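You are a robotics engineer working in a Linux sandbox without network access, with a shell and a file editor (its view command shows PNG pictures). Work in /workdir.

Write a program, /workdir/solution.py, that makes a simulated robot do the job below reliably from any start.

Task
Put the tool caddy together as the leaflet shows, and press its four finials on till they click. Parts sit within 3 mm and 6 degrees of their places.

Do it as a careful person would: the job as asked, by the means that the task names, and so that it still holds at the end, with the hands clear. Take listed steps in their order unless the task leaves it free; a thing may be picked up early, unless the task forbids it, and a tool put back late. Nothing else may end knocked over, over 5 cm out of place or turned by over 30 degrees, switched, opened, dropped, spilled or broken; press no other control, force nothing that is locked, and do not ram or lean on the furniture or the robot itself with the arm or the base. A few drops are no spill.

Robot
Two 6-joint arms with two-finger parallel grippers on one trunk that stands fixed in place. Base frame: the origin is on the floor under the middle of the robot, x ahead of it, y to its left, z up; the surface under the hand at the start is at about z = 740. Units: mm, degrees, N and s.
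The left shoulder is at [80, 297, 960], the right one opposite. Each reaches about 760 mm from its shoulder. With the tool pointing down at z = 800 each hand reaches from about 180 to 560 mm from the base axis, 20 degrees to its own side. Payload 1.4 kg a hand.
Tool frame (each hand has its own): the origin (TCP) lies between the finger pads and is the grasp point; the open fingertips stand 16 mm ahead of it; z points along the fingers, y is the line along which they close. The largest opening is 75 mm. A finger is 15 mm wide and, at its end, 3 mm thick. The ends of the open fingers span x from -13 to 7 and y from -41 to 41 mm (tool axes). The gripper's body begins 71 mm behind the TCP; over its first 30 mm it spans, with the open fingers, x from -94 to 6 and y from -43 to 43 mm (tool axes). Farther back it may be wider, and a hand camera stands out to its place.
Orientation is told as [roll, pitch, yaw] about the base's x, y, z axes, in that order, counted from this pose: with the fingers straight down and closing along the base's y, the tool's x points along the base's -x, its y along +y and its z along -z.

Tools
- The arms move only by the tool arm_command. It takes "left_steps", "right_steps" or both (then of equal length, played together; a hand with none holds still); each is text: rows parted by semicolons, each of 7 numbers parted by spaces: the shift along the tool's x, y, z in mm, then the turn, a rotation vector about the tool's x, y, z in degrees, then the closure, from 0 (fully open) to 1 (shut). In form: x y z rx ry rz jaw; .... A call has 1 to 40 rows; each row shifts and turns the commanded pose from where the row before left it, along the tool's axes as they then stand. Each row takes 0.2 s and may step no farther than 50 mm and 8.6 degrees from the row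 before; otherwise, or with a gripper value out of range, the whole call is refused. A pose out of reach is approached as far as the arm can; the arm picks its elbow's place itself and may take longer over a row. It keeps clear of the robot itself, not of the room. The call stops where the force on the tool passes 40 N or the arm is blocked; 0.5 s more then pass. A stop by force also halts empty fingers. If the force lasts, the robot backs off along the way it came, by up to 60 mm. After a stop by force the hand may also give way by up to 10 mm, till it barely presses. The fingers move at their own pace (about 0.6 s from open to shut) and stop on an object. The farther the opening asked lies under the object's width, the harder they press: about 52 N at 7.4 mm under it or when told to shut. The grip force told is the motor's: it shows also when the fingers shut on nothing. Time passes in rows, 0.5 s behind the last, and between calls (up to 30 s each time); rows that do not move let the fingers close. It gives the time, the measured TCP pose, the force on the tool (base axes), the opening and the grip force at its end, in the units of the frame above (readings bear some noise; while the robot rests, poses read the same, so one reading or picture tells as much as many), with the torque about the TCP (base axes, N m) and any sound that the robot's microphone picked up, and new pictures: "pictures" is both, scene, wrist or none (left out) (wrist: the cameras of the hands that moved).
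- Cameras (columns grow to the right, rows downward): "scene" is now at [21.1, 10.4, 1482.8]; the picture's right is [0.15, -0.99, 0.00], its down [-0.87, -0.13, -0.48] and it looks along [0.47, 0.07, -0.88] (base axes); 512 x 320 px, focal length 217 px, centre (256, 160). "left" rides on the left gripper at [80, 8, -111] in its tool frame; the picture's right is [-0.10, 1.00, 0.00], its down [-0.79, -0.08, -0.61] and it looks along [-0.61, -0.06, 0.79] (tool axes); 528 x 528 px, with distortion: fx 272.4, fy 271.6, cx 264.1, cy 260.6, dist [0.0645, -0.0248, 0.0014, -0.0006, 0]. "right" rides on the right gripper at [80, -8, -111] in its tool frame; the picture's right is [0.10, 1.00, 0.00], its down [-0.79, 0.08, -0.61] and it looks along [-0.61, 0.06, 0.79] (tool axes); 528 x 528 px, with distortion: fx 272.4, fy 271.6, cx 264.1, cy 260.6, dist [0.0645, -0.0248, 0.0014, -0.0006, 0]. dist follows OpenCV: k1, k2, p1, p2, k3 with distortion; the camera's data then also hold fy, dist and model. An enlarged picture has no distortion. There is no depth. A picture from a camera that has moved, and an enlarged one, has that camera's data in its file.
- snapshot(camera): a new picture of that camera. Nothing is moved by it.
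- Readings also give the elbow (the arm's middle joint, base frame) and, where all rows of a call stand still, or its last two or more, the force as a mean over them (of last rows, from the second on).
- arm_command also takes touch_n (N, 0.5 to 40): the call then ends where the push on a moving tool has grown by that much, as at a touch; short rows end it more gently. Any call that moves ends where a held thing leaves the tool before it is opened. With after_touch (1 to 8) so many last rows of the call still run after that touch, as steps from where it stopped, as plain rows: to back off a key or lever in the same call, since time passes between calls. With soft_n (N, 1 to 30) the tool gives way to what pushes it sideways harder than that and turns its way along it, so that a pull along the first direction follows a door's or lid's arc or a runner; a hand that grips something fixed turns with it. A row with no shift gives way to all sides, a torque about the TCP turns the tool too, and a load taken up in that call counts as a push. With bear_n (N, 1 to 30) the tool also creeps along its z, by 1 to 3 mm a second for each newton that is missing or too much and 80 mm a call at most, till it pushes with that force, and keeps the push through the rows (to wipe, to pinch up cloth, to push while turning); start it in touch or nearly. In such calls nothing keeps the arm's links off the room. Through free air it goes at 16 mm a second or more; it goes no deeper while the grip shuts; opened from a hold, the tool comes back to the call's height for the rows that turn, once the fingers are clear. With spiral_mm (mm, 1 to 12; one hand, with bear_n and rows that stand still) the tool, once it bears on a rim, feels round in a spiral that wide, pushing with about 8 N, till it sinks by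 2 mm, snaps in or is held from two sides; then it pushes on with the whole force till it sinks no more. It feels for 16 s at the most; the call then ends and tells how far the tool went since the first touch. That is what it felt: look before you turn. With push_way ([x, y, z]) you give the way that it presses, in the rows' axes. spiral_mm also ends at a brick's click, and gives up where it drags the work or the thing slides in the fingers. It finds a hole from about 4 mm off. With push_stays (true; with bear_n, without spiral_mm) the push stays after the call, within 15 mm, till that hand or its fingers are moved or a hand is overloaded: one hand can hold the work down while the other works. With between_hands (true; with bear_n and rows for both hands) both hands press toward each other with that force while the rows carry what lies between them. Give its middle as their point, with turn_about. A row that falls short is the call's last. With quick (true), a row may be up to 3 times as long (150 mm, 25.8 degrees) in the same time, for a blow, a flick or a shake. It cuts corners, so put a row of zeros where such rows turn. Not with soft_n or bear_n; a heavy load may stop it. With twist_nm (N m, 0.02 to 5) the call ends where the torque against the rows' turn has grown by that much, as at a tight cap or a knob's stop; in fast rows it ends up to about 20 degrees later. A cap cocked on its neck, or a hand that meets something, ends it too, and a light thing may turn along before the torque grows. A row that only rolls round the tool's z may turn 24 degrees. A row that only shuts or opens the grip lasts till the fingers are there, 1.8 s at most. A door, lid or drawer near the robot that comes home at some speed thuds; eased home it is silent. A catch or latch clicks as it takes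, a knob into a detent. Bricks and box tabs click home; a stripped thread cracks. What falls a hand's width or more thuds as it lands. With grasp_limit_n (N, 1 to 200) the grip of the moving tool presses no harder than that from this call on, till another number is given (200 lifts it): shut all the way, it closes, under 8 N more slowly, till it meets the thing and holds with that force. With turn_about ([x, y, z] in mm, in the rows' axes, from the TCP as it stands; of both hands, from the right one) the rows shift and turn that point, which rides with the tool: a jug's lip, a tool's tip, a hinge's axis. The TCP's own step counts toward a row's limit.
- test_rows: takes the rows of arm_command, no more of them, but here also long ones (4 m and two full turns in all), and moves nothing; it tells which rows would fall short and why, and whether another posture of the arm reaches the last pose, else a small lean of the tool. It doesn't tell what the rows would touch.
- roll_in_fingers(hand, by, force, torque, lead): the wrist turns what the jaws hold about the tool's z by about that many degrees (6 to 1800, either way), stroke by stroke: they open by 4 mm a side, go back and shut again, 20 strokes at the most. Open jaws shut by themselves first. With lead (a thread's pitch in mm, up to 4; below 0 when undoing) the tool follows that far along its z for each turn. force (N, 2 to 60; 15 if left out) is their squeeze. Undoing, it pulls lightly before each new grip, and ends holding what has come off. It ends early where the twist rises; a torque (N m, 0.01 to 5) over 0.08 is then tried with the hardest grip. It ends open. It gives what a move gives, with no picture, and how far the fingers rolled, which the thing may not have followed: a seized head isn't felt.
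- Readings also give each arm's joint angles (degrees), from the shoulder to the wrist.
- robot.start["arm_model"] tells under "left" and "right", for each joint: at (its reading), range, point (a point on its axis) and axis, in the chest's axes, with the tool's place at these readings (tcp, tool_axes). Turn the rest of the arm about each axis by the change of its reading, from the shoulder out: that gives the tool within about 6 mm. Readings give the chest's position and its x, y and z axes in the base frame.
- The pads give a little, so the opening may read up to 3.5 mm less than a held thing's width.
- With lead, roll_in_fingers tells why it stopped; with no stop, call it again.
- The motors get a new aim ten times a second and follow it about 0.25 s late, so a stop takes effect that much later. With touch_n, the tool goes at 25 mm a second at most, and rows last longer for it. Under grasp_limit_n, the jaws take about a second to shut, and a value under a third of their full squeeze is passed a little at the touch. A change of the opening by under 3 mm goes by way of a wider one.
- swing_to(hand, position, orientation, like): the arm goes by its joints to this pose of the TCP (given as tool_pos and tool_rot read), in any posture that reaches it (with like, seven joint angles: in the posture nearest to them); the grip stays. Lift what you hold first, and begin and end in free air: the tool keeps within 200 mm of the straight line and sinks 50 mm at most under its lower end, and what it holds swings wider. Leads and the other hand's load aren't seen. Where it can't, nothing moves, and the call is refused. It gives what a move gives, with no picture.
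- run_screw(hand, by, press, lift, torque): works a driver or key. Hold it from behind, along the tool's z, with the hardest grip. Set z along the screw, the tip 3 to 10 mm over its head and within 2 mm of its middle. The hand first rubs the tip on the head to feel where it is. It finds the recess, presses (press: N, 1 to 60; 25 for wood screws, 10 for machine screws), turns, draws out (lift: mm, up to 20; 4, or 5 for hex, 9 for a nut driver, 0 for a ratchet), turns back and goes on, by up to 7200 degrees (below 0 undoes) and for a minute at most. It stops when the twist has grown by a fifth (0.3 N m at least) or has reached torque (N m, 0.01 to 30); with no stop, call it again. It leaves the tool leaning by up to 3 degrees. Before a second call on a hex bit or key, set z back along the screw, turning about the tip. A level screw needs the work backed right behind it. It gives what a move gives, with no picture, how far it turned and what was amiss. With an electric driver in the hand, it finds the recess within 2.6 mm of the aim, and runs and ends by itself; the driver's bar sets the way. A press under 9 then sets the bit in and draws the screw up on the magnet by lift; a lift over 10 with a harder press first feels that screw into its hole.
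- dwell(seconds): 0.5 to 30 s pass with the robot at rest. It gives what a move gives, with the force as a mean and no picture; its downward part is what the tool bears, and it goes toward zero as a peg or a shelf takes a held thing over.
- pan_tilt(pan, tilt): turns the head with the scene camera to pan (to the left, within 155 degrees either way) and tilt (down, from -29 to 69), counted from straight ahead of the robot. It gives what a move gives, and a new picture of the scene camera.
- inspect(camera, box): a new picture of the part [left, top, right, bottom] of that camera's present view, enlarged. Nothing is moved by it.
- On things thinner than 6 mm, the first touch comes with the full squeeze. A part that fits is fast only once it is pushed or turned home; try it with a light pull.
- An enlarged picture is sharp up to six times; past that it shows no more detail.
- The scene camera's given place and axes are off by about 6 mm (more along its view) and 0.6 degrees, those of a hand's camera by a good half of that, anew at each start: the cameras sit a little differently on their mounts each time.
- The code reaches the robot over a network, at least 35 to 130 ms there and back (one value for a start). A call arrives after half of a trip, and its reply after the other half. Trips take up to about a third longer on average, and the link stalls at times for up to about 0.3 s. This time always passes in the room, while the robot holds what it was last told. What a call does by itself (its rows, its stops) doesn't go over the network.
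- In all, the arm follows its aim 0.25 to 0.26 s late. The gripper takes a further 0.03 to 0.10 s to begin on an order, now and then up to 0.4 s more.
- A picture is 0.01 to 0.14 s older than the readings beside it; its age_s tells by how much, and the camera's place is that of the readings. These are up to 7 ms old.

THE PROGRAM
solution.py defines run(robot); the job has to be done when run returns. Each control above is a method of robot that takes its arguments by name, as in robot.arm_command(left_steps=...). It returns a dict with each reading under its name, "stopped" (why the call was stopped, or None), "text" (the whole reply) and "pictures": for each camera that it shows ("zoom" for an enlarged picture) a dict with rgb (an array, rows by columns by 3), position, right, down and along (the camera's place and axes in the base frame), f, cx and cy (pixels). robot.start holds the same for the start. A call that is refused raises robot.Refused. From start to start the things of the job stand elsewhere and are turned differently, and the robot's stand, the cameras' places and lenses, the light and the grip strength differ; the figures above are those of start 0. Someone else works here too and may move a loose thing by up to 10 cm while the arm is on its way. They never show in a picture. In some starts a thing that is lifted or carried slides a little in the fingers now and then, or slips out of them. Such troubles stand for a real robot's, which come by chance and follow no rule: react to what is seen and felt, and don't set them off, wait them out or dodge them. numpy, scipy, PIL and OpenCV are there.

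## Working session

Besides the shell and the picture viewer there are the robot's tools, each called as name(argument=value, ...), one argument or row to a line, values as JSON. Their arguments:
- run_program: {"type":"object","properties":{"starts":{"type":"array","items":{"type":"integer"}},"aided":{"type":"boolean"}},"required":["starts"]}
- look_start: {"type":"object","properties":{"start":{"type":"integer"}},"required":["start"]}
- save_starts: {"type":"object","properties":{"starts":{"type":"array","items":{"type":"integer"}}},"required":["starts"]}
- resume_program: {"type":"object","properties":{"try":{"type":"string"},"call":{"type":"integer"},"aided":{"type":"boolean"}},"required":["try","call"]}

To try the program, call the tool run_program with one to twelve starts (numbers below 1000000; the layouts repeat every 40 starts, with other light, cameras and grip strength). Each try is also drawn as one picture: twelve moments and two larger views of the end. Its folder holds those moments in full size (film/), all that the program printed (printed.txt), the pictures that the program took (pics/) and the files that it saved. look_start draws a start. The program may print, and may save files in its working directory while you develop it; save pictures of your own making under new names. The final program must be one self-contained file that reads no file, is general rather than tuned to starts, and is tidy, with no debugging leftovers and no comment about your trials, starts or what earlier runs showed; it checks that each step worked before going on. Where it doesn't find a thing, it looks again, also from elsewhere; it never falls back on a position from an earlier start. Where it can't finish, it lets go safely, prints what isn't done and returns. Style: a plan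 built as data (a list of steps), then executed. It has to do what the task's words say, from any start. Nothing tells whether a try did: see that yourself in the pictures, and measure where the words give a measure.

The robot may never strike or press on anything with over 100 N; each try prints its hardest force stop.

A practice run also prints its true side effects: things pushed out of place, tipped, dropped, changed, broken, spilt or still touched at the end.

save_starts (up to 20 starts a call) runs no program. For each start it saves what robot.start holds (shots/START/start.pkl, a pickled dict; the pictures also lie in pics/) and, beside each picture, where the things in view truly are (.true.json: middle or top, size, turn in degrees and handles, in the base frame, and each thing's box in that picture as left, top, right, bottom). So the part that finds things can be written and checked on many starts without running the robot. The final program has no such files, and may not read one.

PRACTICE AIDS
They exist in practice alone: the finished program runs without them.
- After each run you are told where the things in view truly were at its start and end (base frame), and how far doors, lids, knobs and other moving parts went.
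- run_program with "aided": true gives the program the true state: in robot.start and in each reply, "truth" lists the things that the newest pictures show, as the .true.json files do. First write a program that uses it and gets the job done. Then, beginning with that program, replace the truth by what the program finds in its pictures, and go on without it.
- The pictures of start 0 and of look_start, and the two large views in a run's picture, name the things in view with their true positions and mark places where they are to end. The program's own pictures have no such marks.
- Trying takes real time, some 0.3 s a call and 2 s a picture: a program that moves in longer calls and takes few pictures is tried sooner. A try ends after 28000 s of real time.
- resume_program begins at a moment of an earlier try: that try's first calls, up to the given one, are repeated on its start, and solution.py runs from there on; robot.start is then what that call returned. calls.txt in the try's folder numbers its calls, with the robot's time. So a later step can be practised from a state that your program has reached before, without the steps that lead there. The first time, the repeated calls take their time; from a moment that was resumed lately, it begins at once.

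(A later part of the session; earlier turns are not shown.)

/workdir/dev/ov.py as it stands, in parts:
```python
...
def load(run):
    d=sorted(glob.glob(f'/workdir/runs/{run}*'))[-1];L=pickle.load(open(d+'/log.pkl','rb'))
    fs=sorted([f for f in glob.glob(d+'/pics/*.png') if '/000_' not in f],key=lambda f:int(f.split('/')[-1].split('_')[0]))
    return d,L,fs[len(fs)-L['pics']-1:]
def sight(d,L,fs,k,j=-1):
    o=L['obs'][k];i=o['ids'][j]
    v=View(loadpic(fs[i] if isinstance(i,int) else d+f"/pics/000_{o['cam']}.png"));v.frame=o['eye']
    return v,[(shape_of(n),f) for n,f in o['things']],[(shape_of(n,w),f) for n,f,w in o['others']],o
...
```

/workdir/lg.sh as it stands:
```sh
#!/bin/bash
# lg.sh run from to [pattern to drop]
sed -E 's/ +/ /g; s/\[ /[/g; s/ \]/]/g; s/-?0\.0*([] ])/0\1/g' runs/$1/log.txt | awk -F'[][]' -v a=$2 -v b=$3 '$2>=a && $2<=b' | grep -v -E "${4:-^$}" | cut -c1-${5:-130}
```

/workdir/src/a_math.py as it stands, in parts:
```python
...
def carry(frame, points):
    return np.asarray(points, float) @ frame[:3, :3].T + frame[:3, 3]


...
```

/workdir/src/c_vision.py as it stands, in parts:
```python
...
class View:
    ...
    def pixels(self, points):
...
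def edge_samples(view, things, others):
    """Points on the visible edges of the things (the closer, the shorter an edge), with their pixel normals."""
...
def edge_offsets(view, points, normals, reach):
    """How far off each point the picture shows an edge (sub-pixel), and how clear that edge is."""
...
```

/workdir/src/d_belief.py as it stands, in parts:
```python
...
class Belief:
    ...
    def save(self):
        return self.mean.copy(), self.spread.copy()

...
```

```bash
cd /workdir; ./lg.sh 018_start0 0 200 'obs[0-9]|File|\^|^ ' 150 | head -120
```

```text
[10] base [399.01 77.27 756.] 114.17
[10] panel rack [403.1 352.51 760] -100.98
[10] post rack [421.88 -195.73 760] -102.85
[10] finial [550.98 30.2 740] 0.0
[10] finial [237.6 -164.55 740] 0.0
[10] finial [235.7 -83.15 740] 0.0
[10] finial [231.5 212.08 740] 0.0
[10] JOB post 12.7 right [415.43 -224. 760] [-1. 0 60] lean 15.0 [-83. 53. 0]
[14] pre-grasp [-0.69 0.07 0.07]
[15] down [1.59 -0.73 1.17] [0.04 0.1 -0.07]
[17] opening 21.6
[21] feet [-5.07 3.97 57.62] held [-0.09 0.09 -0.02 0.28 0.34 0.09]
[22] settled [-1.5 0 20.44]
[23] settled [0.47 -0.08 21.71]
[25] feet [-0.19 0.82 22.41] held [-0.2 0.05 -0.1 0.31 0.31 0.12]
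[26] lower 3.0 [0.5 -2.12 3.07]
[27] lower -7.0 [-0.51 0.64 -0.19]
[28] push 10 [-0.08 2.9 1.49 1.28 -0.18 -0.07] [0.9, 1.6, 9.2] [-0.05, 0.15, -0.01] ['t:57.5']
[28] pushed [-0.81 -0.59 -0.58]
[29] eased [0.51 -1.57 1.]
[35] slack [0.06 0.07 0.04 0.12 0.03 -0.24]
[35] JOB post 12.03 right [403.54 -278.95 760] [1. 0 60] lean 15.0 [83. 53. 0]
[39] pre-grasp [-0.05 -0.09 -0.88]
[40] down [1.37 1.12 -0.06] [-0.14 -0.1 0.18]
[42] opening 21.3
[46] feet [3.87 -1.43 60.23] held [1.1 -0.26 -0.63 -0.06 -0.25 0.19]
[47] settled [1.54 -0.38 17.43]
[48] settled [1.07 -1.01 20.05]
[50] feet [1. -1.26 20.11] held [1.27 -0.23 -0.57 0.3 -0.36 0.26]
[51] lower 3.0 [2.36 1.33 3.3]
[52] lower -7.0 [0.31 0.15 -0.1]
[53] push 10 [-0.09 3.35 1.49 0.8 0.19 -0.13] [2.0, 2.1, 9.9] [-0.04, 0.13, -0.03] ['t:106.7']
[53] pushed [1.06 -0.36 -0.66]
[54] eased [2. 1.47 1.01]
[60] slack [-0.15 -0.18 0.05 -0.23 0.07 -0.27]
[60] JOB post 11.66 right [429.07 -164.54 760] [0 1. 60] lean 30 [-83. -53. 0]
[64] pre-grasp [-0.29 -0.56 -1.22]
[65] down [0.88 -0.52 -0.44] [0.06 0.14 0.3]
[67] opening 20.9
[71] feet [1.53 0.92 60.76] held [0.04 0.17 -0.39 0.59 -0.16 -0.02]
[72] settled [0.35 1.03 21.28]
[74] feet [0.69 0.83 22.82] held [0.05 0.19 -0.41 0.57 -0.15 -0.07]
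[75] lower 3.0 [-1.96 0.14 4.16]
[76] lower -7.0 [0.36 0.1 -0.67]
[77] push 10 [-0.12 3.57 1.76 4.61 -0.58 0.21] [-0.6, -1.0, 7.7] [0.03, 0.08, 0.03] ['t:152.6']
[77] pushed [-0.17 1.85 -2.34]
[78] eased [-0.24 0.01 0.21]
[84] slack [0.08 0.31 -0.04 0.39 -0.09 -0.16]
[84] JOB post 11.18 left [441.43 -107.56 760] [0 -1. 60] lean 30 [83. -53. 0]
[89] pre-grasp [2.37 1.44 1.8]
[90] down [-0.37 -1.15 -0.62] [-0.08 -0.09 0.07]
[92] opening 21.4
[96] feet [-6.01 1.37 62.77] held [0.19 -1.53 0.78 0.13 0.49 -0.05]
[97] settled [1.51 -0.99 19.87]
[98] settled [0.13 0.51 19.49]
[100] feet [-2.52 0.05 18.88] held [0.22 -1.44 0.68 -0.01 0.47 0.07]
[101] settled [-0.48 -0.72 20.52]
[102] lower 3.0 [1.27 -0.25 3.]
[103] lower -7.0 [1.53 -0.25 0.32]
[104] push 10 [0.08 2.33 1.71 2.5 1.67 0.01] [0.1, 0.2, 8.8] [0.14, -0.05, 0.02] ['t:213.0']
[104] pushed [0.73 -2.42 -0.37]
[105] eased [0.28 -0.52 0.63]
[111] slack [0.01 0.33 -0.03 0.25 -0.13 0.5]
[111] JOB finial 7.29 right [237.6 -164.55 740] [6. 0 18.86] lean 30 [-83. 53. 70]
[116] pre-grasp [-0.96 -0.14 0.89]
[117] down [0.73 -0.52 0.74] [0.49 0.22 0.06]
[119] opening 24.2
[123] feet [3.69 -0.99 55.74] held [-2.77 0.22 0.24 0.29 -14.9 0.03]
[124] settled [0.97 -1.61 13.66]
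[125] settled [0.83 2.43 19.52]
[126] settled [0.75 1.21 19.83]
[128] feet [1.87 1.59 22.33] held [-2.64 0.09 0.83 0.73 -14.21 0.11]
[129] settled [-1.13 0.44 19.12]
[130] lower -7.0 [-2.32 2.46 2.88]
[131] push 14 [0.24 3.87 1.42 -1.4 11.34 0.14] [-2.7, -2.3, 13.7] [0.07, -0.03, 0] ['t:272.6']
[131] pushed [0.9 1.07 -0.71]
[132] push 22 [0.21 5.96 2.54 -2.27 18.76 0.15] [-1.5, -0.7, 19.6] [0.18, 0.03, -0.03] ['t:274.4']
[132] pushed [2.96 0.29 -3.21]
[133] push 30 [0.01 7.76 3.53 -3.57 25.75 -0.16] [-3.1, 0.9, 28.3] [0.15, 0.12, 0.01] ['t:276.2', 'heard:snap']
[133] pushed [3.17 -2.58 -7.95]
[134] STOPPED stopped in row 6 (right hand): the arm was blocked; the commanded pose is now the measured one
[134] TROUBLE the right arm was stopped (stopped in row 6 (right hand): the arm was blocked; the commanded pose is now the measured one)
[146] base [407.61 73.66 756.] 113.28
[146] panel rack [415.73 348.86 760] -101.88
[146] post rack [424.82 -199.14 760] -103.29
[146] finial [550.98 30.2 740] 0.0
[146] finial [235.7 -83.15 740] 0.0
[146] finial [231.5 212.08 740] 0.0
[153] Traceback (most recent call last):
```

View /workdir/runs/018_start0/film.png

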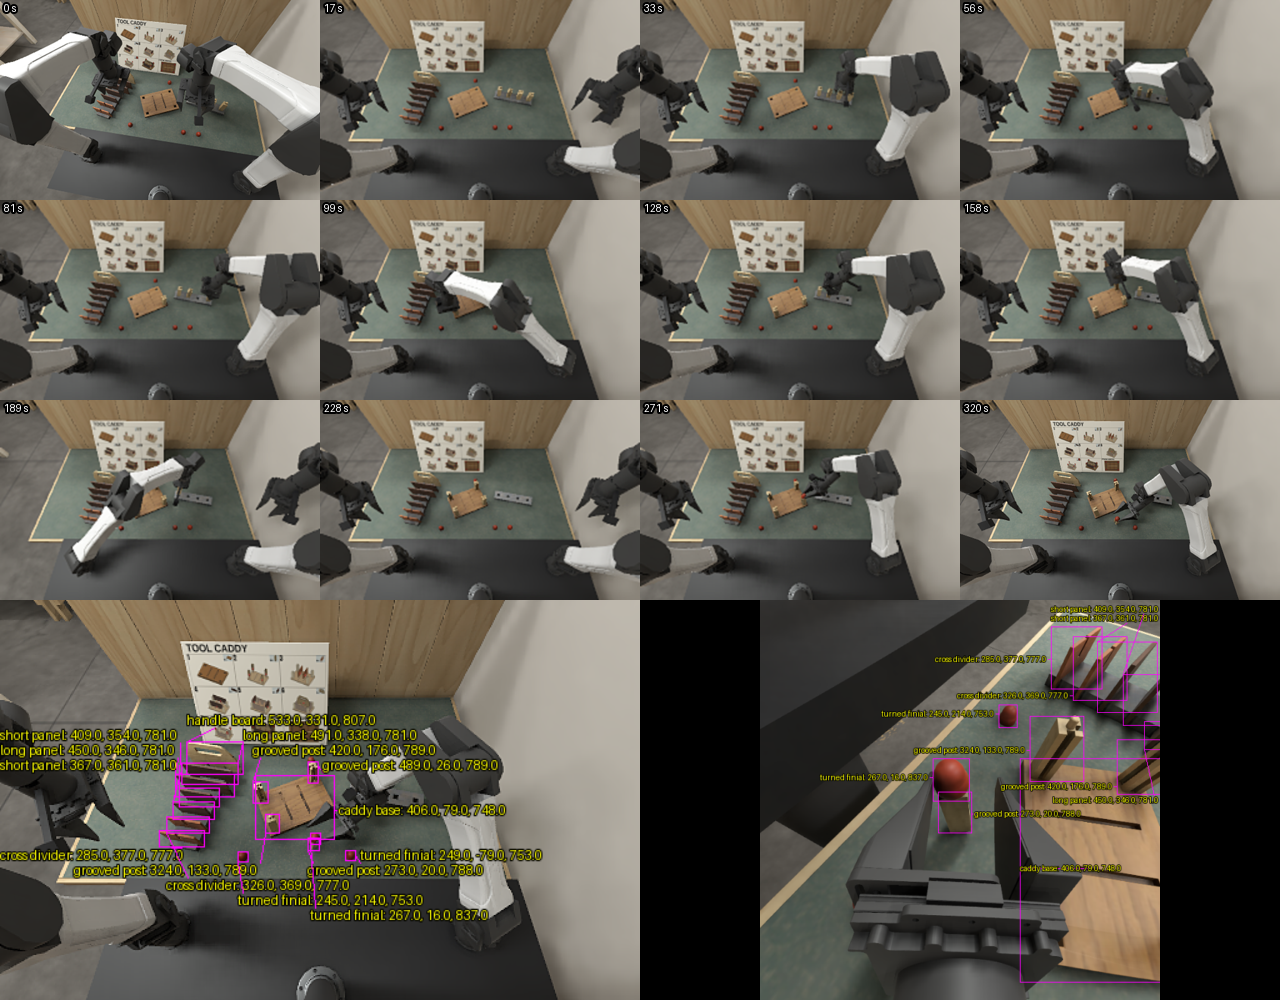

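```bash
cd /workdir; ./lg.sh 018_start0 112 129 'File|\^|^ |settled' 150 | grep -E "finial"; cd dev; cat > cr.py <<'E'
# cr.py run half scale obs... : crops round the observed thing, with edge match colours
from ov import *
d,L,fs=load(sys.argv[1]);ims=[];H=int(sys.argv[2]);sc=float(sys.argv[3])
for a in sys.argv[4:]:
    k,j=(a.split(':')+['0'])[:2];v,th,oth,o=sight(d,L,fs,int(k),int(j))
    u=v.pixels(carry(th[0][1],th[0][0].corners));c=np.clip(((u.min(0)+u.max(0))/2).astype(int),H,v.size-H)
    im=cv2.resize(np.clip(v.rgb,0,255).astype(np.uint8),None,fx=sc,fy=sc,interpolation=cv2.INTER_CUBIC);p,n=edge_samples(v,th,oth)
    if len(p):
      off,cl=edge_offsets(v,p,n,2)
      for u,x,b in zip(v.pixels(p),off,cl):
        g=b*np.exp(-.5*(x/.7)**2);cv2.circle(im,tuple(int(round((x+.5)*sc-.5)) for x in u),1,(int(255*(1-g)),int(255*g),255*(1-g)),-1)
    im=im[int((c[1]-H)*sc):int((c[1]+H)*sc),int((c[0]-H)*sc):int((c[0]+H)*sc)].copy();cv2.putText(im,f"{a} {o['score']:.2f}",(3,14),0,.5,(255,255,0),1);ims.append(im)
save(ims,max(1,int(1300/(2*H*sc))))
E
cd ..; ./lg.sh 018_start3 0 140 'obs[0-9]|File|\^|^ |settled' 130 | sed -n 9,100p
```

```text
[114] obs47 right finial s=0.56 n=70 chi=0.1 [8.3 3.4 0.2] [0 0 0] 0.5s
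[114] obs48 right finial s=0.56 n=70 chi=0.1 [8.3 3.4 0.2] [0 0 0] 0.4s
[116] obs49 right finial s=0.51 n=118 chi=0.8 [0.2 -0.4 -0.2] [0 0 0] 0.3s
[116] obs50 right finial s=0.51 n=118 chi=0.3 [0.2 -0.4 -0.2] [0 0 0] 0.4s
[123] obs51 right finial s=0.50 n=134 chi=0.8 [0.9 0.1 0.4] [0 -0.3 0] 0.4s
[123] obs52 right finial s=0.65 n=127 chi=0.5 [2.3 0.3 -0.6] [0.3 -15. 0] 0.5s
[128] obs55 right finial s=0.55 n=482 chi=1.5 [0.1 0 0.6] [0.5 0.7 0] 0.6s
[128] obs56 right finial s=0.56 n=482 chi=1.7 [0.1 0 0.6] [0.9 0.8 0] 1.0s
[10] SLIDE base [528.7 37.29] -> [438.7 67.29] 0 left base 9.35
[14] pre-grasp [4.35 -1.2 2.86]
[16] pre-grasp [-3.79 0.18 -2.09]
[17] down [0.16 2.09 -1.24] [-0.07 -0.28 -0.12]
[19] opening 48.5
[20] haul 0.08 [-0.04 -0.46 0.6 1.22 0.43 -0.1] [5.33 -4.69 0.2] 48.5 [9.5, -4.9, 0.1]
[21] haul 0.16 [0.06 -0.01 -0.25 1.46 0.05 0.19] [4.25 -1.63 0.05] 48.5 [9.1, -4.2, -1.3]
[22] haul 0.27 [0.19 -0.16 0.21 0.37 -0.19 0.06] [3.11 0.91 -0.08] 48.5 [8.6, -4.2, -1.8]
[23] haul 0.41 [0.13 0.05 -0.07 -0.13 -0.38 -0.02] [0.38 2.35 -0.11] 48.5 [8.4, -3.6, -2.1]
[24] haul 0.67 [0.08 -0.17 0.17 0 -0.22 0.14] [1.22 0.89 -0.59] 48.3 [8.3, -3.6, -2.6]
[25] haul 0.92 [-0.32 -0.03 -0.17 0.06 -0.34 -0.25] [-1.82 -0.9 -1.] 48.3 [7.1, -3.3, -2.2]
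[26] haul 1.0 [-0.11 0.01 -0.24 -0.13 0.13 0.52] [-2.15 0.26 -1.06] 48.8 [6.3, -2.9, -2.6]
[27] haul 1.0 [0.23 0 -0.29 -0.07 0.11 0.46] [-0.9 2.53 -1.26] 48.8 [5.3, -4.8, -3.0]
[33] slid [-1.3 -2.52 0] -0.28
[33] JOB post 11.7 right [568.48 -320.43 760] [-1. 0 60] lean 30 [83. 53. 0]
[38] pre-grasp [4.36 0.79 0.69]
[39] down [0.78 -1.16 0.76] [-0.06 0.37 0.04]
[41] opening 21.6
[45] feet [5.36 -6.97 56.74] held [0.59 -0.09 1.03 -0.11 -0.06 0.14]
[50] feet [-0.56 -2.44 20.13] held [0.69 0.01 1. -0.16 0.13 0.29]
[52] lower 3.0 [-1.29 -0.6 2.6]
[53] lower -7.0 [-1.25 1.32 1.27]
[54] push 10 [-0.02 2.66 1.66 4.38 -0.11 0.13] [1.0, 1.7, 8.4] [0.05, 0.01, 0.02] ['t:105.2']
[54] pushed [-2.41 0.92 0.47]
[55] eased [-0.82 -0.39 2.27]
[59] feet [2.1 -0.68 22.19] held [0.75 0.02 0.97 -0.14 0.22 0.28]
[61] lower 3.0 [-0.95 -1.71 4.14]
[62] lower -7.0 [-1.35 0.71 0.81]
[63] push 10 [0.05 2.8 1.57 4.69 -0.13 -0.07] [0.3, 1.2, 9.6] [-0.01, 0.01, -0.04] ['t:120.8']
[63] pushed [-2.48 -0.48 0.1]
[64] eased [-0.74 -0.92 1.71]
[70] slack [0.37 -0.05 0.2 -0.04 0.42 0.09]
[70] JOB post 12.37 right [542.57 -381.41 760] [0 -1. 60] lean 15.0 [83. -53. 0]
[74] pre-grasp [-0.83 0.84 -1.71]
[75] down [-0.1 0.62 0.09] [0.24 0.07 0.19]
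[77] opening 21.1
[81] feet [4.27 -0.84 54.89] held [-0.06 1.05 1.25 -0.22 -0.37 -0.05]
[85] feet [2.59 0.44 19.2] held [-0.09 1.19 1.09 -0.27 -0.5 -0.32]
[87] lower 3.0 [-2.3 0.26 2.29]
[88] lower -7.0 [-1.32 1.02 0.64]
[89] push 10 [0.09 2.99 1.27 1.46 0.13 -0.28] [-1.2, -0.7, 9.1] [-0.06, -0.05, -0.01] ['t:173.2']
[89] pushed [0.04 0.15 -0.06]
[90] eased [0.15 1.47 1.56]
[96] slack [-0.18 0.52 0.13 -0.23 0 0.87]
[96] JOB post 7.07 right [595.31 -220.76 760] [1. 0 60] lean 42.0 [-83. -53. 0]
[100] pre-grasp [0.49 -1.91 -0.61]
[101] down [1.6 1.14 0.85] [-0.19 -0.06 -0.09]
[103] opening 21.6
[107] feet [11.69 3.57 46.16] held [-1.91 -0.34 2.42 0.9 -5.64 -0.48]
[110] feet [-1.41 1.17 23.5] held [-1.97 -0.33 2.15 0.9 -5.34 -0.76]
[112] lower 3.0 [-4.43 -1.64 16.22]
[116] feet [1.11 -0.04 18.93] held [-2.06 -0.33 2.06 0.91 -5.33 -0.83]
[117] lower 3.0 [-5.25 -3.08 16.35]
[123] feet [0.2 -1.28 20.05] held [-2.11 -0.32 2.05 0.88 -5.38 -0.86]
[124] lower 3.0 [-5.98 -0.86 16.4]
[128] feet [0.72 0.52 19.03] held [-2.11 -0.32 2.06 0.85 -5.41 -0.86]
[129] lower 3.0 [-4.95 -2.79 16.45]
[133] feet [-1.18 0.24 21.1] held [-2.13 -0.31 2.06 0.83 -5.44 -0.86]
[134] lower 3.0 [-6.88 -1.85 16.46]
[140] feet [-0.15 1.75 21.87] held [-2.13 -0.3 2.07 0.82 -5.47 -0.88]
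```

```bash
cd /workdir && ls && wc -l src/*.py dev/*.py && cat build.sh && cat src/a_math.py src/b_shapes.py
```

```text
__pycache__
build.sh
dev
lay.py
lg.sh
pics
runs
shots
solution.py
src
start0
   111 src/a_math.py
   164 src/b_shapes.py
   241 src/c_vision.py
   107 src/d_belief.py
   187 src/e_arm.py
    97 src/f_ground.py
    87 src/g_kinds.py
   203 src/h_bench.py
   124 src/i_choice.py
   116 src/j_room.py
   201 src/k_hands.py
   101 src/z_run.py
    13 dev/cr.py
    19 dev/e1.py
    21 dev/e10.py
     9 dev/e11.py
    28 dev/e2.py
    14 dev/e3.py
    31 dev/e4.py
    41 dev/e5.py
    66 dev/e6.py
    26 dev/e7.py
    20 dev/e8.py
     9 dev/e9.py
    50 dev/fake.py
    23 dev/kin_probe.py
    45 dev/lib.py
    10 dev/mont.py
    20 dev/ov.py
    39 dev/spy.py
    23 dev/t.py
    19 dev/t10.py
    14 dev/t11.py
    13 dev/t12.py
    18 dev/t13.py
    13 dev/t2.py
    29 dev/t3.py
    16 dev/t4.py
    16 dev/t5.py
    11 dev/t6.py
    31 dev/t7.py
    15 dev/t8.py
    18 dev/t9.py
    51 dev/xlib.py
  2510 total
#!/bin/bash
# build.sh final | dev | <experiment file>
cd /workdir
join() { for f in "$@"; do cat $f; echo; echo; done; }
case $1 in
 final) join src/[a-z]_*.py | grep -v -E '(^ *| and |: )say\(' | sed -e :a -e '/^\n*$/{$d;N;ba' -e '}' > solution.py;;
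 dev) join src/[a-z]_*.py dev/spy.py > solution.py;;
 *) join src/[a-z]_*.py $1 dev/spy.py > solution.py;;
esac
python -m py_compile solution.py && wc -l solution.py
import contextlib
import dataclasses
import functools
import itertools

import cv2
import numpy as np
from scipy.spatial import ConvexHull, cKDTree
from scipy.spatial.transform import Rotation

# ----------------------------------------------------------------------------
# Poses (4 x 4, mm and degrees) and the arm's kinematics
# ----------------------------------------------------------------------------

TABLE_Z = 740.0
DOWN = np.diag([-1.0, 1.0, -1.0])
SIDE = {"left": 1, "right": -1}
JOINT_LOW = np.array([-148.0, -88.0, 20.0, -88.0, 2.0, -118.0])
JOINT_HIGH = np.array([173.0, 118.0, 175.0, 88.0, 178.0, 118.0])
UPPER_ARM, FOREARM, WRIST_LINK = 264.0, np.array([245.0, 0.0, 60.0]), 74.0
TCP_FROM_WRIST = np.array([44.0, 0.0, 166.3])
inv = np.linalg.inv
norm = np.linalg.norm


def turn(vector):
    return cv2.Rodrigues(np.radians(np.asarray(vector, float)))[0]


def turn_of(matrix):
    return Rotation.from_matrix(matrix[:3, :3]).as_rotvec(degrees=True)


def pose(place=(0, 0, 0), axes=np.eye(3)):
    result = np.eye(4)
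    result[:3, :3], result[:3, 3] = axes, place
    return result


def shift(x=0.0, y=0.0, z=0.0):
    return pose((x, y, z))


def flat(x, y, z, yaw):
    return pose((x, y, z), turn((0, 0, yaw)))


def spin(x=0.0, y=0.0, z=0.0):
    return pose(axes=turn((x, y, z)))


def yaw_of(frame):
    return np.degrees(np.arctan2(frame[1, 0] - frame[0, 1], frame[0, 0] + frame[1, 1]))


def tilt_of(frame):
    return np.degrees(np.arccos(np.clip(frame[2, 2], -1, 1)))


def wrap(angle, period=360.0):
    return (angle + period / 2) % period - period / 2


def carry(frame, points):
    return np.asarray(points, float) @ frame[:3, :3].T + frame[:3, 3]


def blend(start, end, share):
    twist = turn_of(start[:3, :3].T @ end[:3, :3])
    return pose(start[:3, 3] + share * (end[:3, 3] - start[:3, 3]), start[:3, :3] @ turn(share * twist))


def tool_pose(place, roll_pitch_yaw=(0, 0, 0)):
    return pose(place, Rotation.from_euler("xyz", roll_pitch_yaw, degrees=True).as_matrix() @ DOWN)


def joint_frames(arm, q):
    """The frames behind each of the six joints, and the tool's."""
    s = SIDE[arm]
    links = [pose((60, 300 * s, 960), turn((0, 0, -s * q[0]))), pose((20, 0, 0), turn((0, q[1], 0))),
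             pose((0, 0, UPPER_ARM), turn((0, q[2] - 90, 0))), pose(FOREARM, turn((0, q[3] - 90, 0))),
             pose((0, 0, -WRIST_LINK), turn((s * (q[4] - 90), 0, 0))), spin(z=s * q[5]),
             pose(DOWN @ TCP_FROM_WRIST, DOWN)]
    return list(itertools.accumulate(links, np.matmul))


def forward(arm, q):
    return joint_frames(arm, q)[-1]


def inverse(arm, tool, longest=2000.0):
    """Joint angles for one tool pose or many, elbow up; a pose is drawn in till the arm is at most `longest`."""
    s = SIDE[arm]
    x, y, z = np.moveaxis(tool[..., :3, 3] - tool[..., :3, :3] @ TCP_FROM_WRIST - (60, 300 * s, 960), -1, 0)
    azimuth = np.arctan2(y, x)
    cos, sin = np.cos(azimuth), np.sin(azimuth)
    across = [cos * tool[..., 1, k] - sin * tool[..., 0, k] for k in range(3)]
    pitch = np.arctan2(-cos * tool[..., 0, 2] - sin * tool[..., 1, 2], -tool[..., 2, 2])
    roll, yaw = np.arcsin(np.clip(across[2], -1, 1)), np.arctan2(-across[0], across[1])
    out, up = np.hypot(x, y) - 20 + WRIST_LINK * np.sin(pitch), z + WRIST_LINK * np.cos(pitch)
    out = np.minimum(out, np.sqrt(np.maximum(longest ** 2 - up ** 2, 0)))
    a, b, c = UPPER_ARM, norm(FOREARM), np.hypot(out, up)
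    q2 = np.arctan2(out, up) - np.arccos(np.clip((a * a + c * c - b * b) / (2 * a * c), -1, 1))
    q3 = np.arccos(np.clip((c * c - a * a - b * b) / (2 * a * b), -1, 1)) + np.arctan2(FOREARM[2], FOREARM[0])
    return np.degrees(np.stack([-s * azimuth, q2, q3, pitch + np.pi - q2 - q3, np.pi / 2 + s * roll, s * yaw], -1))


def joint_room(q):
    """Degrees left to the nearest joint limit; 2 mm that the arm can still stretch count as one."""
    length = (UPPER_ARM + norm(FOREARM)) * np.cos(np.radians(q[..., 2] - 13.8) / 2)
    return np.minimum(np.minimum(q - JOINT_LOW, JOINT_HIGH - q).min(-1), (514 - length) / 2)
# ----------------------------------------------------------------------------
# The shapes of the parts
# ----------------------------------------------------------------------------

POST_X, POST_Y, SLOT_X = 83.0, 53.0, 28.0


class Shape:
    """A rigid thing: convex blocks that hide what lies behind them, and edges to look for."""

    def __init__(self, blocks, edges=(), rounds=(), halo=0.0):
        self.blocks = [np.array(block, float) for block in blocks]
        hulls = [ConvexHull(block) for block in self.blocks]
        planes = [np.unique(hull.equations.round(6), axis=0) for hull in hulls]
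        most = max(map(len, planes))
        planes = np.array([p[np.arange(most) % len(p)] for p in planes])
        self.normals, self.offsets, self.halo = planes[..., :3], -planes[..., 3], halo
        self.edges = np.array(edges, float).reshape(-1, 2, 3)
        self.rounds = rounds
        self.corners = np.concatenate(self.blocks)
        self.middle = (self.corners.min(0) + self.corners.max(0)) / 2
        self.radius = norm(self.corners - self.middle, axis=1).max()
        wire = np.concatenate([np.linspace(a, b, int(norm(b - a) / (6 + self.radius / 25)) + 2)
                               for hull in hulls for face in hull.simplices for a, b in loop(hull.points[face])])
        self.wire = wire[np.unique((wire / 4).round(), axis=0, return_index=True)[1]]

    def distance(self, points):
        """How far points (in the shape's own frame) lie outside it, at least."""
        heights = (self.normals.reshape(-1, 3) @ points.T).reshape(self.offsets.shape + (-1,))
        return (heights - self.offsets[..., None]).max(1).min(0)

    def edges_from(self, eye):
        """The straight edges, and the outlines of the turned pieces (lists of radius, height) seen from the eye."""
        edges = [self.edges]
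        for profile in self.rounds:
            points = turned(profile, 48)
            along = points.mean(0) - eye
            across = np.linalg.svd(along[None])[2][1:]
            outline = points[ConvexHull((points - eye) @ across.T / ((points - eye) @ along)[:, None]).vertices]
            kept = [outline[0]]
            for point in outline[1:]:
                if norm(point - kept[-1]) > profile[0][0] / 4:
                    kept.append(point)
            edges.append(loop(kept))
        return np.concatenate(edges)


def box(x0, x1, y0, y1, z0, z1):
    return list(itertools.product((x0, x1), (y0, y1), (z0, z1)))


def rectangle(x0, x1, y0, y1):
    return [(x0, y0), (x1, y0), (x1, y1), (x0, y1)]


def loop(points):
    return list(zip(points, list(points[1:]) + list(points[:1])))


def upright(outline, z0, z1):
    """The edges of an outline in x and y, drawn up along z."""
    low, high = ([(x, y, z) for x, y in outline] for z in (z0, z1))
    return loop(low) + loop(high) + list(zip(low, high))


def turned(profile, sides):
    angles = np.arange(sides) * 2 * np.pi / sides
    return np.array([(r * np.cos(a), r * np.sin(a), z) for r, z in profile for a in angles])


def make_base():
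    """Its origin is the middle of its top."""
    edges = upright(rectangle(-102, 102, -72, 72), -16, 0)
    for x, y in itertools.product((-POST_X, POST_X), (-POST_Y, POST_Y)):
        edges += loop([(a, b, 0) for a, b in rectangle(x - 7.5, x + 7.5, y - 7.5, y + 7.5)])
    for x in (-SLOT_X, SLOT_X):
        edges += loop([(a, b, 0) for a, b in rectangle(x - 3.75, x + 3.75, -50.75, 50.75)])
    return Shape([box(-102, 102, -72, 72, -16, 0)], edges)


def make_post(w=10.95, g=3.65, d=5, h=70, r=4, top=81):
    """Its origin is the middle of its shoulder; the grooves face +x and +y."""
    outline = [(-w, -w), (w, -w), (w, -g), (d, -g), (d, g), (w, g), (w, w), (g, w), (g, d), (-g, d), (-g, w), (-w, w)]
    dowel = [(r, h), (r, top - 1), (r - 1, top)]
    blocks = [box(-w, d, -w, d, 0, h), box(-w, w, -w, -g, 0, h), box(-w, -g, -w, w, 0, h), box(g, w, g, w, 0, h),
              turned(dowel, 8)]
    return Shape(blocks, upright(outline, 0, h), [dowel])


def make_board(outline, pieces, hole=()):
    """A 6 mm board from its outline and convex pieces in x and z; its origin is the middle of its lower edge."""
    edges = [edge for line in (outline, hole) for y in (-3, 3) for edge in loop([(x, y, z) for x, z in line])]
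    edges += [((x, -3, z), (x, 3, z)) for x, z in outline]
    return Shape([[(x, y, z) for x, z in piece for y in (-3, 3)] for piece in pieces], edges)


def mirrored(half):
    return half + [(-x, z) for x, z in half[::-1]]


def make_panel(half, height=69.9):
    return make_board(rectangle(-half, half, 0, height), [rectangle(-half, half, 0, height)])


def make_divider(half=49.4, height=61.8, n=3.65, floor=33, c=1.5):
    side = [(half, 0), (half, height), (n + c, height), (n, height - c)]
    sides = [[(s * x, z) for x, z in side + [(n, 0)]] for s in (1, -1)]
    return make_board(mirrored(side + [(n, floor)]), sides + [rectangle(-n, n, 0, floor)])


def make_handle(half=79, z1=70.3, x2=56.8, z2=110.9, x3=50.2, z3=118.3, x4=38.2, top=122, n=3.75, nz=27, hx=30.5, h0=84.7, h1=105):
    rim = [(half, 0), (half, z1), (x2, z2), (x3, z3), (x4, top)]
    foot = [(SLOT_X - n, 0), (SLOT_X - n, nz), (SLOT_X + n, nz), (SLOT_X + n, 0)]
    r, middle = (h1 - h0) / 2, (h1 + h0) / 2
    hole = [(hx + r * np.sin(a), middle - r * np.cos(a)) for a in np.linspace(0, np.pi, 7)]
    sides = [[(s * x, z) for x, z in rim[:4] + [(hx + r, z3), (hx + r, 0)]] for s in (1, -1)]
    middles = [rectangle(-hx - r, hx + r, nz, h0), rectangle(-x4, x4, h1, top), rectangle(n - SLOT_X, SLOT_X - n, 0, nz)]
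    return make_board(mirrored(foot + rim), sides + middles, mirrored(hole))


def make_rack(half_x, half_y):
    """Its origin is the middle of its top."""
    return Shape([box(-half_x, half_x, -half_y, half_y, -20, 0)],
                 upright(rectangle(-half_x, half_x, -half_y, half_y), -20, 0))


def make_finial():
    """Its origin is the middle of its foot."""
    bead = [(12.5, 0), (13, 1.5), (13, 7.8), (11, 8.5)]
    dome = [(11 * np.cos(a), 14 + 11 * np.sin(a)) for a in np.radians(np.arange(-30, 90, 12))]
    return Shape([turned(bead, 12) * (0.98, 0.98, 1), turned(dome[::2], 8) * (0.96, 0.96, 1)], (), [bead, dome])


@functools.cache
def make_hand(opening, whole=False):
    """The gripper in the tool's frame; the whole of it has the wrist and the camera too."""
    tip = [(x, t, 16) for x in (5.5, -6.5) for t in (0, 3)]
    knee = [(x, t, -13) for x in (5.5, -33) for t in (0, 8)]
    heel = [(x, t, -44) for x in (0, -66) for t in (2, 28)]
    root = [(x, t, -71) for x in (0, -90) for t in (2, 32)]
    fingers = [[(x, s * (opening / 2 + t), z) for x, t, z in a + b]
               for s in (1, -1) for a, b in ((tip, knee), (knee, heel), (heel, root))]
    rest = [box(-80, -8, -40, 40, -250, -101), box(-8, 100, -26, 26, -150, -93)] if whole else []
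    return Shape(fingers + [box(-94, 6, -50, 50, -101, -64)] + rest, halo=0.8)


def make_open_fingers():
    """The edges of the open fingers that the hand's own camera sees."""
    lines = [[(5.23, 2.95, 14.78), (5.48, 7.84, -13.33), (-0.46, 27.95, -44.22)], [(5.23, -0.3, 15.18), (5.23, 3.25, 15.18)],
             [(-6.74, 0, 13.64), (-18.0, 0, 1.23), (-57.22, 3.3, -37.65)]]
    lines = [[(x, s * (37.5 + t), z) for x, t, z in line] for line in lines for s in (1, -1)]
    return Shape([box(-94, 6, -50, 50, -101, -64)], [pair for line in lines for pair in zip(line, line[1:])])


def clearance(mine, solids, enough=30.0):
    """The least distance between some solids, each a (shape, pose), and others; `enough` if it is more."""
    least = enough
    for (a, at_a), (b, at_b) in itertools.product(mine, solids):
        if norm(carry(at_a, a.middle) - carry(at_b, b.middle)) < a.radius + b.radius + least:
            between = inv(at_b) @ at_a
            for shape, points in ((b, carry(between, a.wire)), (a, carry(inv(between), b.wire))):
                points = points[norm(points - shape.middle, axis=1) < shape.radius + least]
                least = min(least, shape.distance(points).min()) if len(points) else least
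    return least
```

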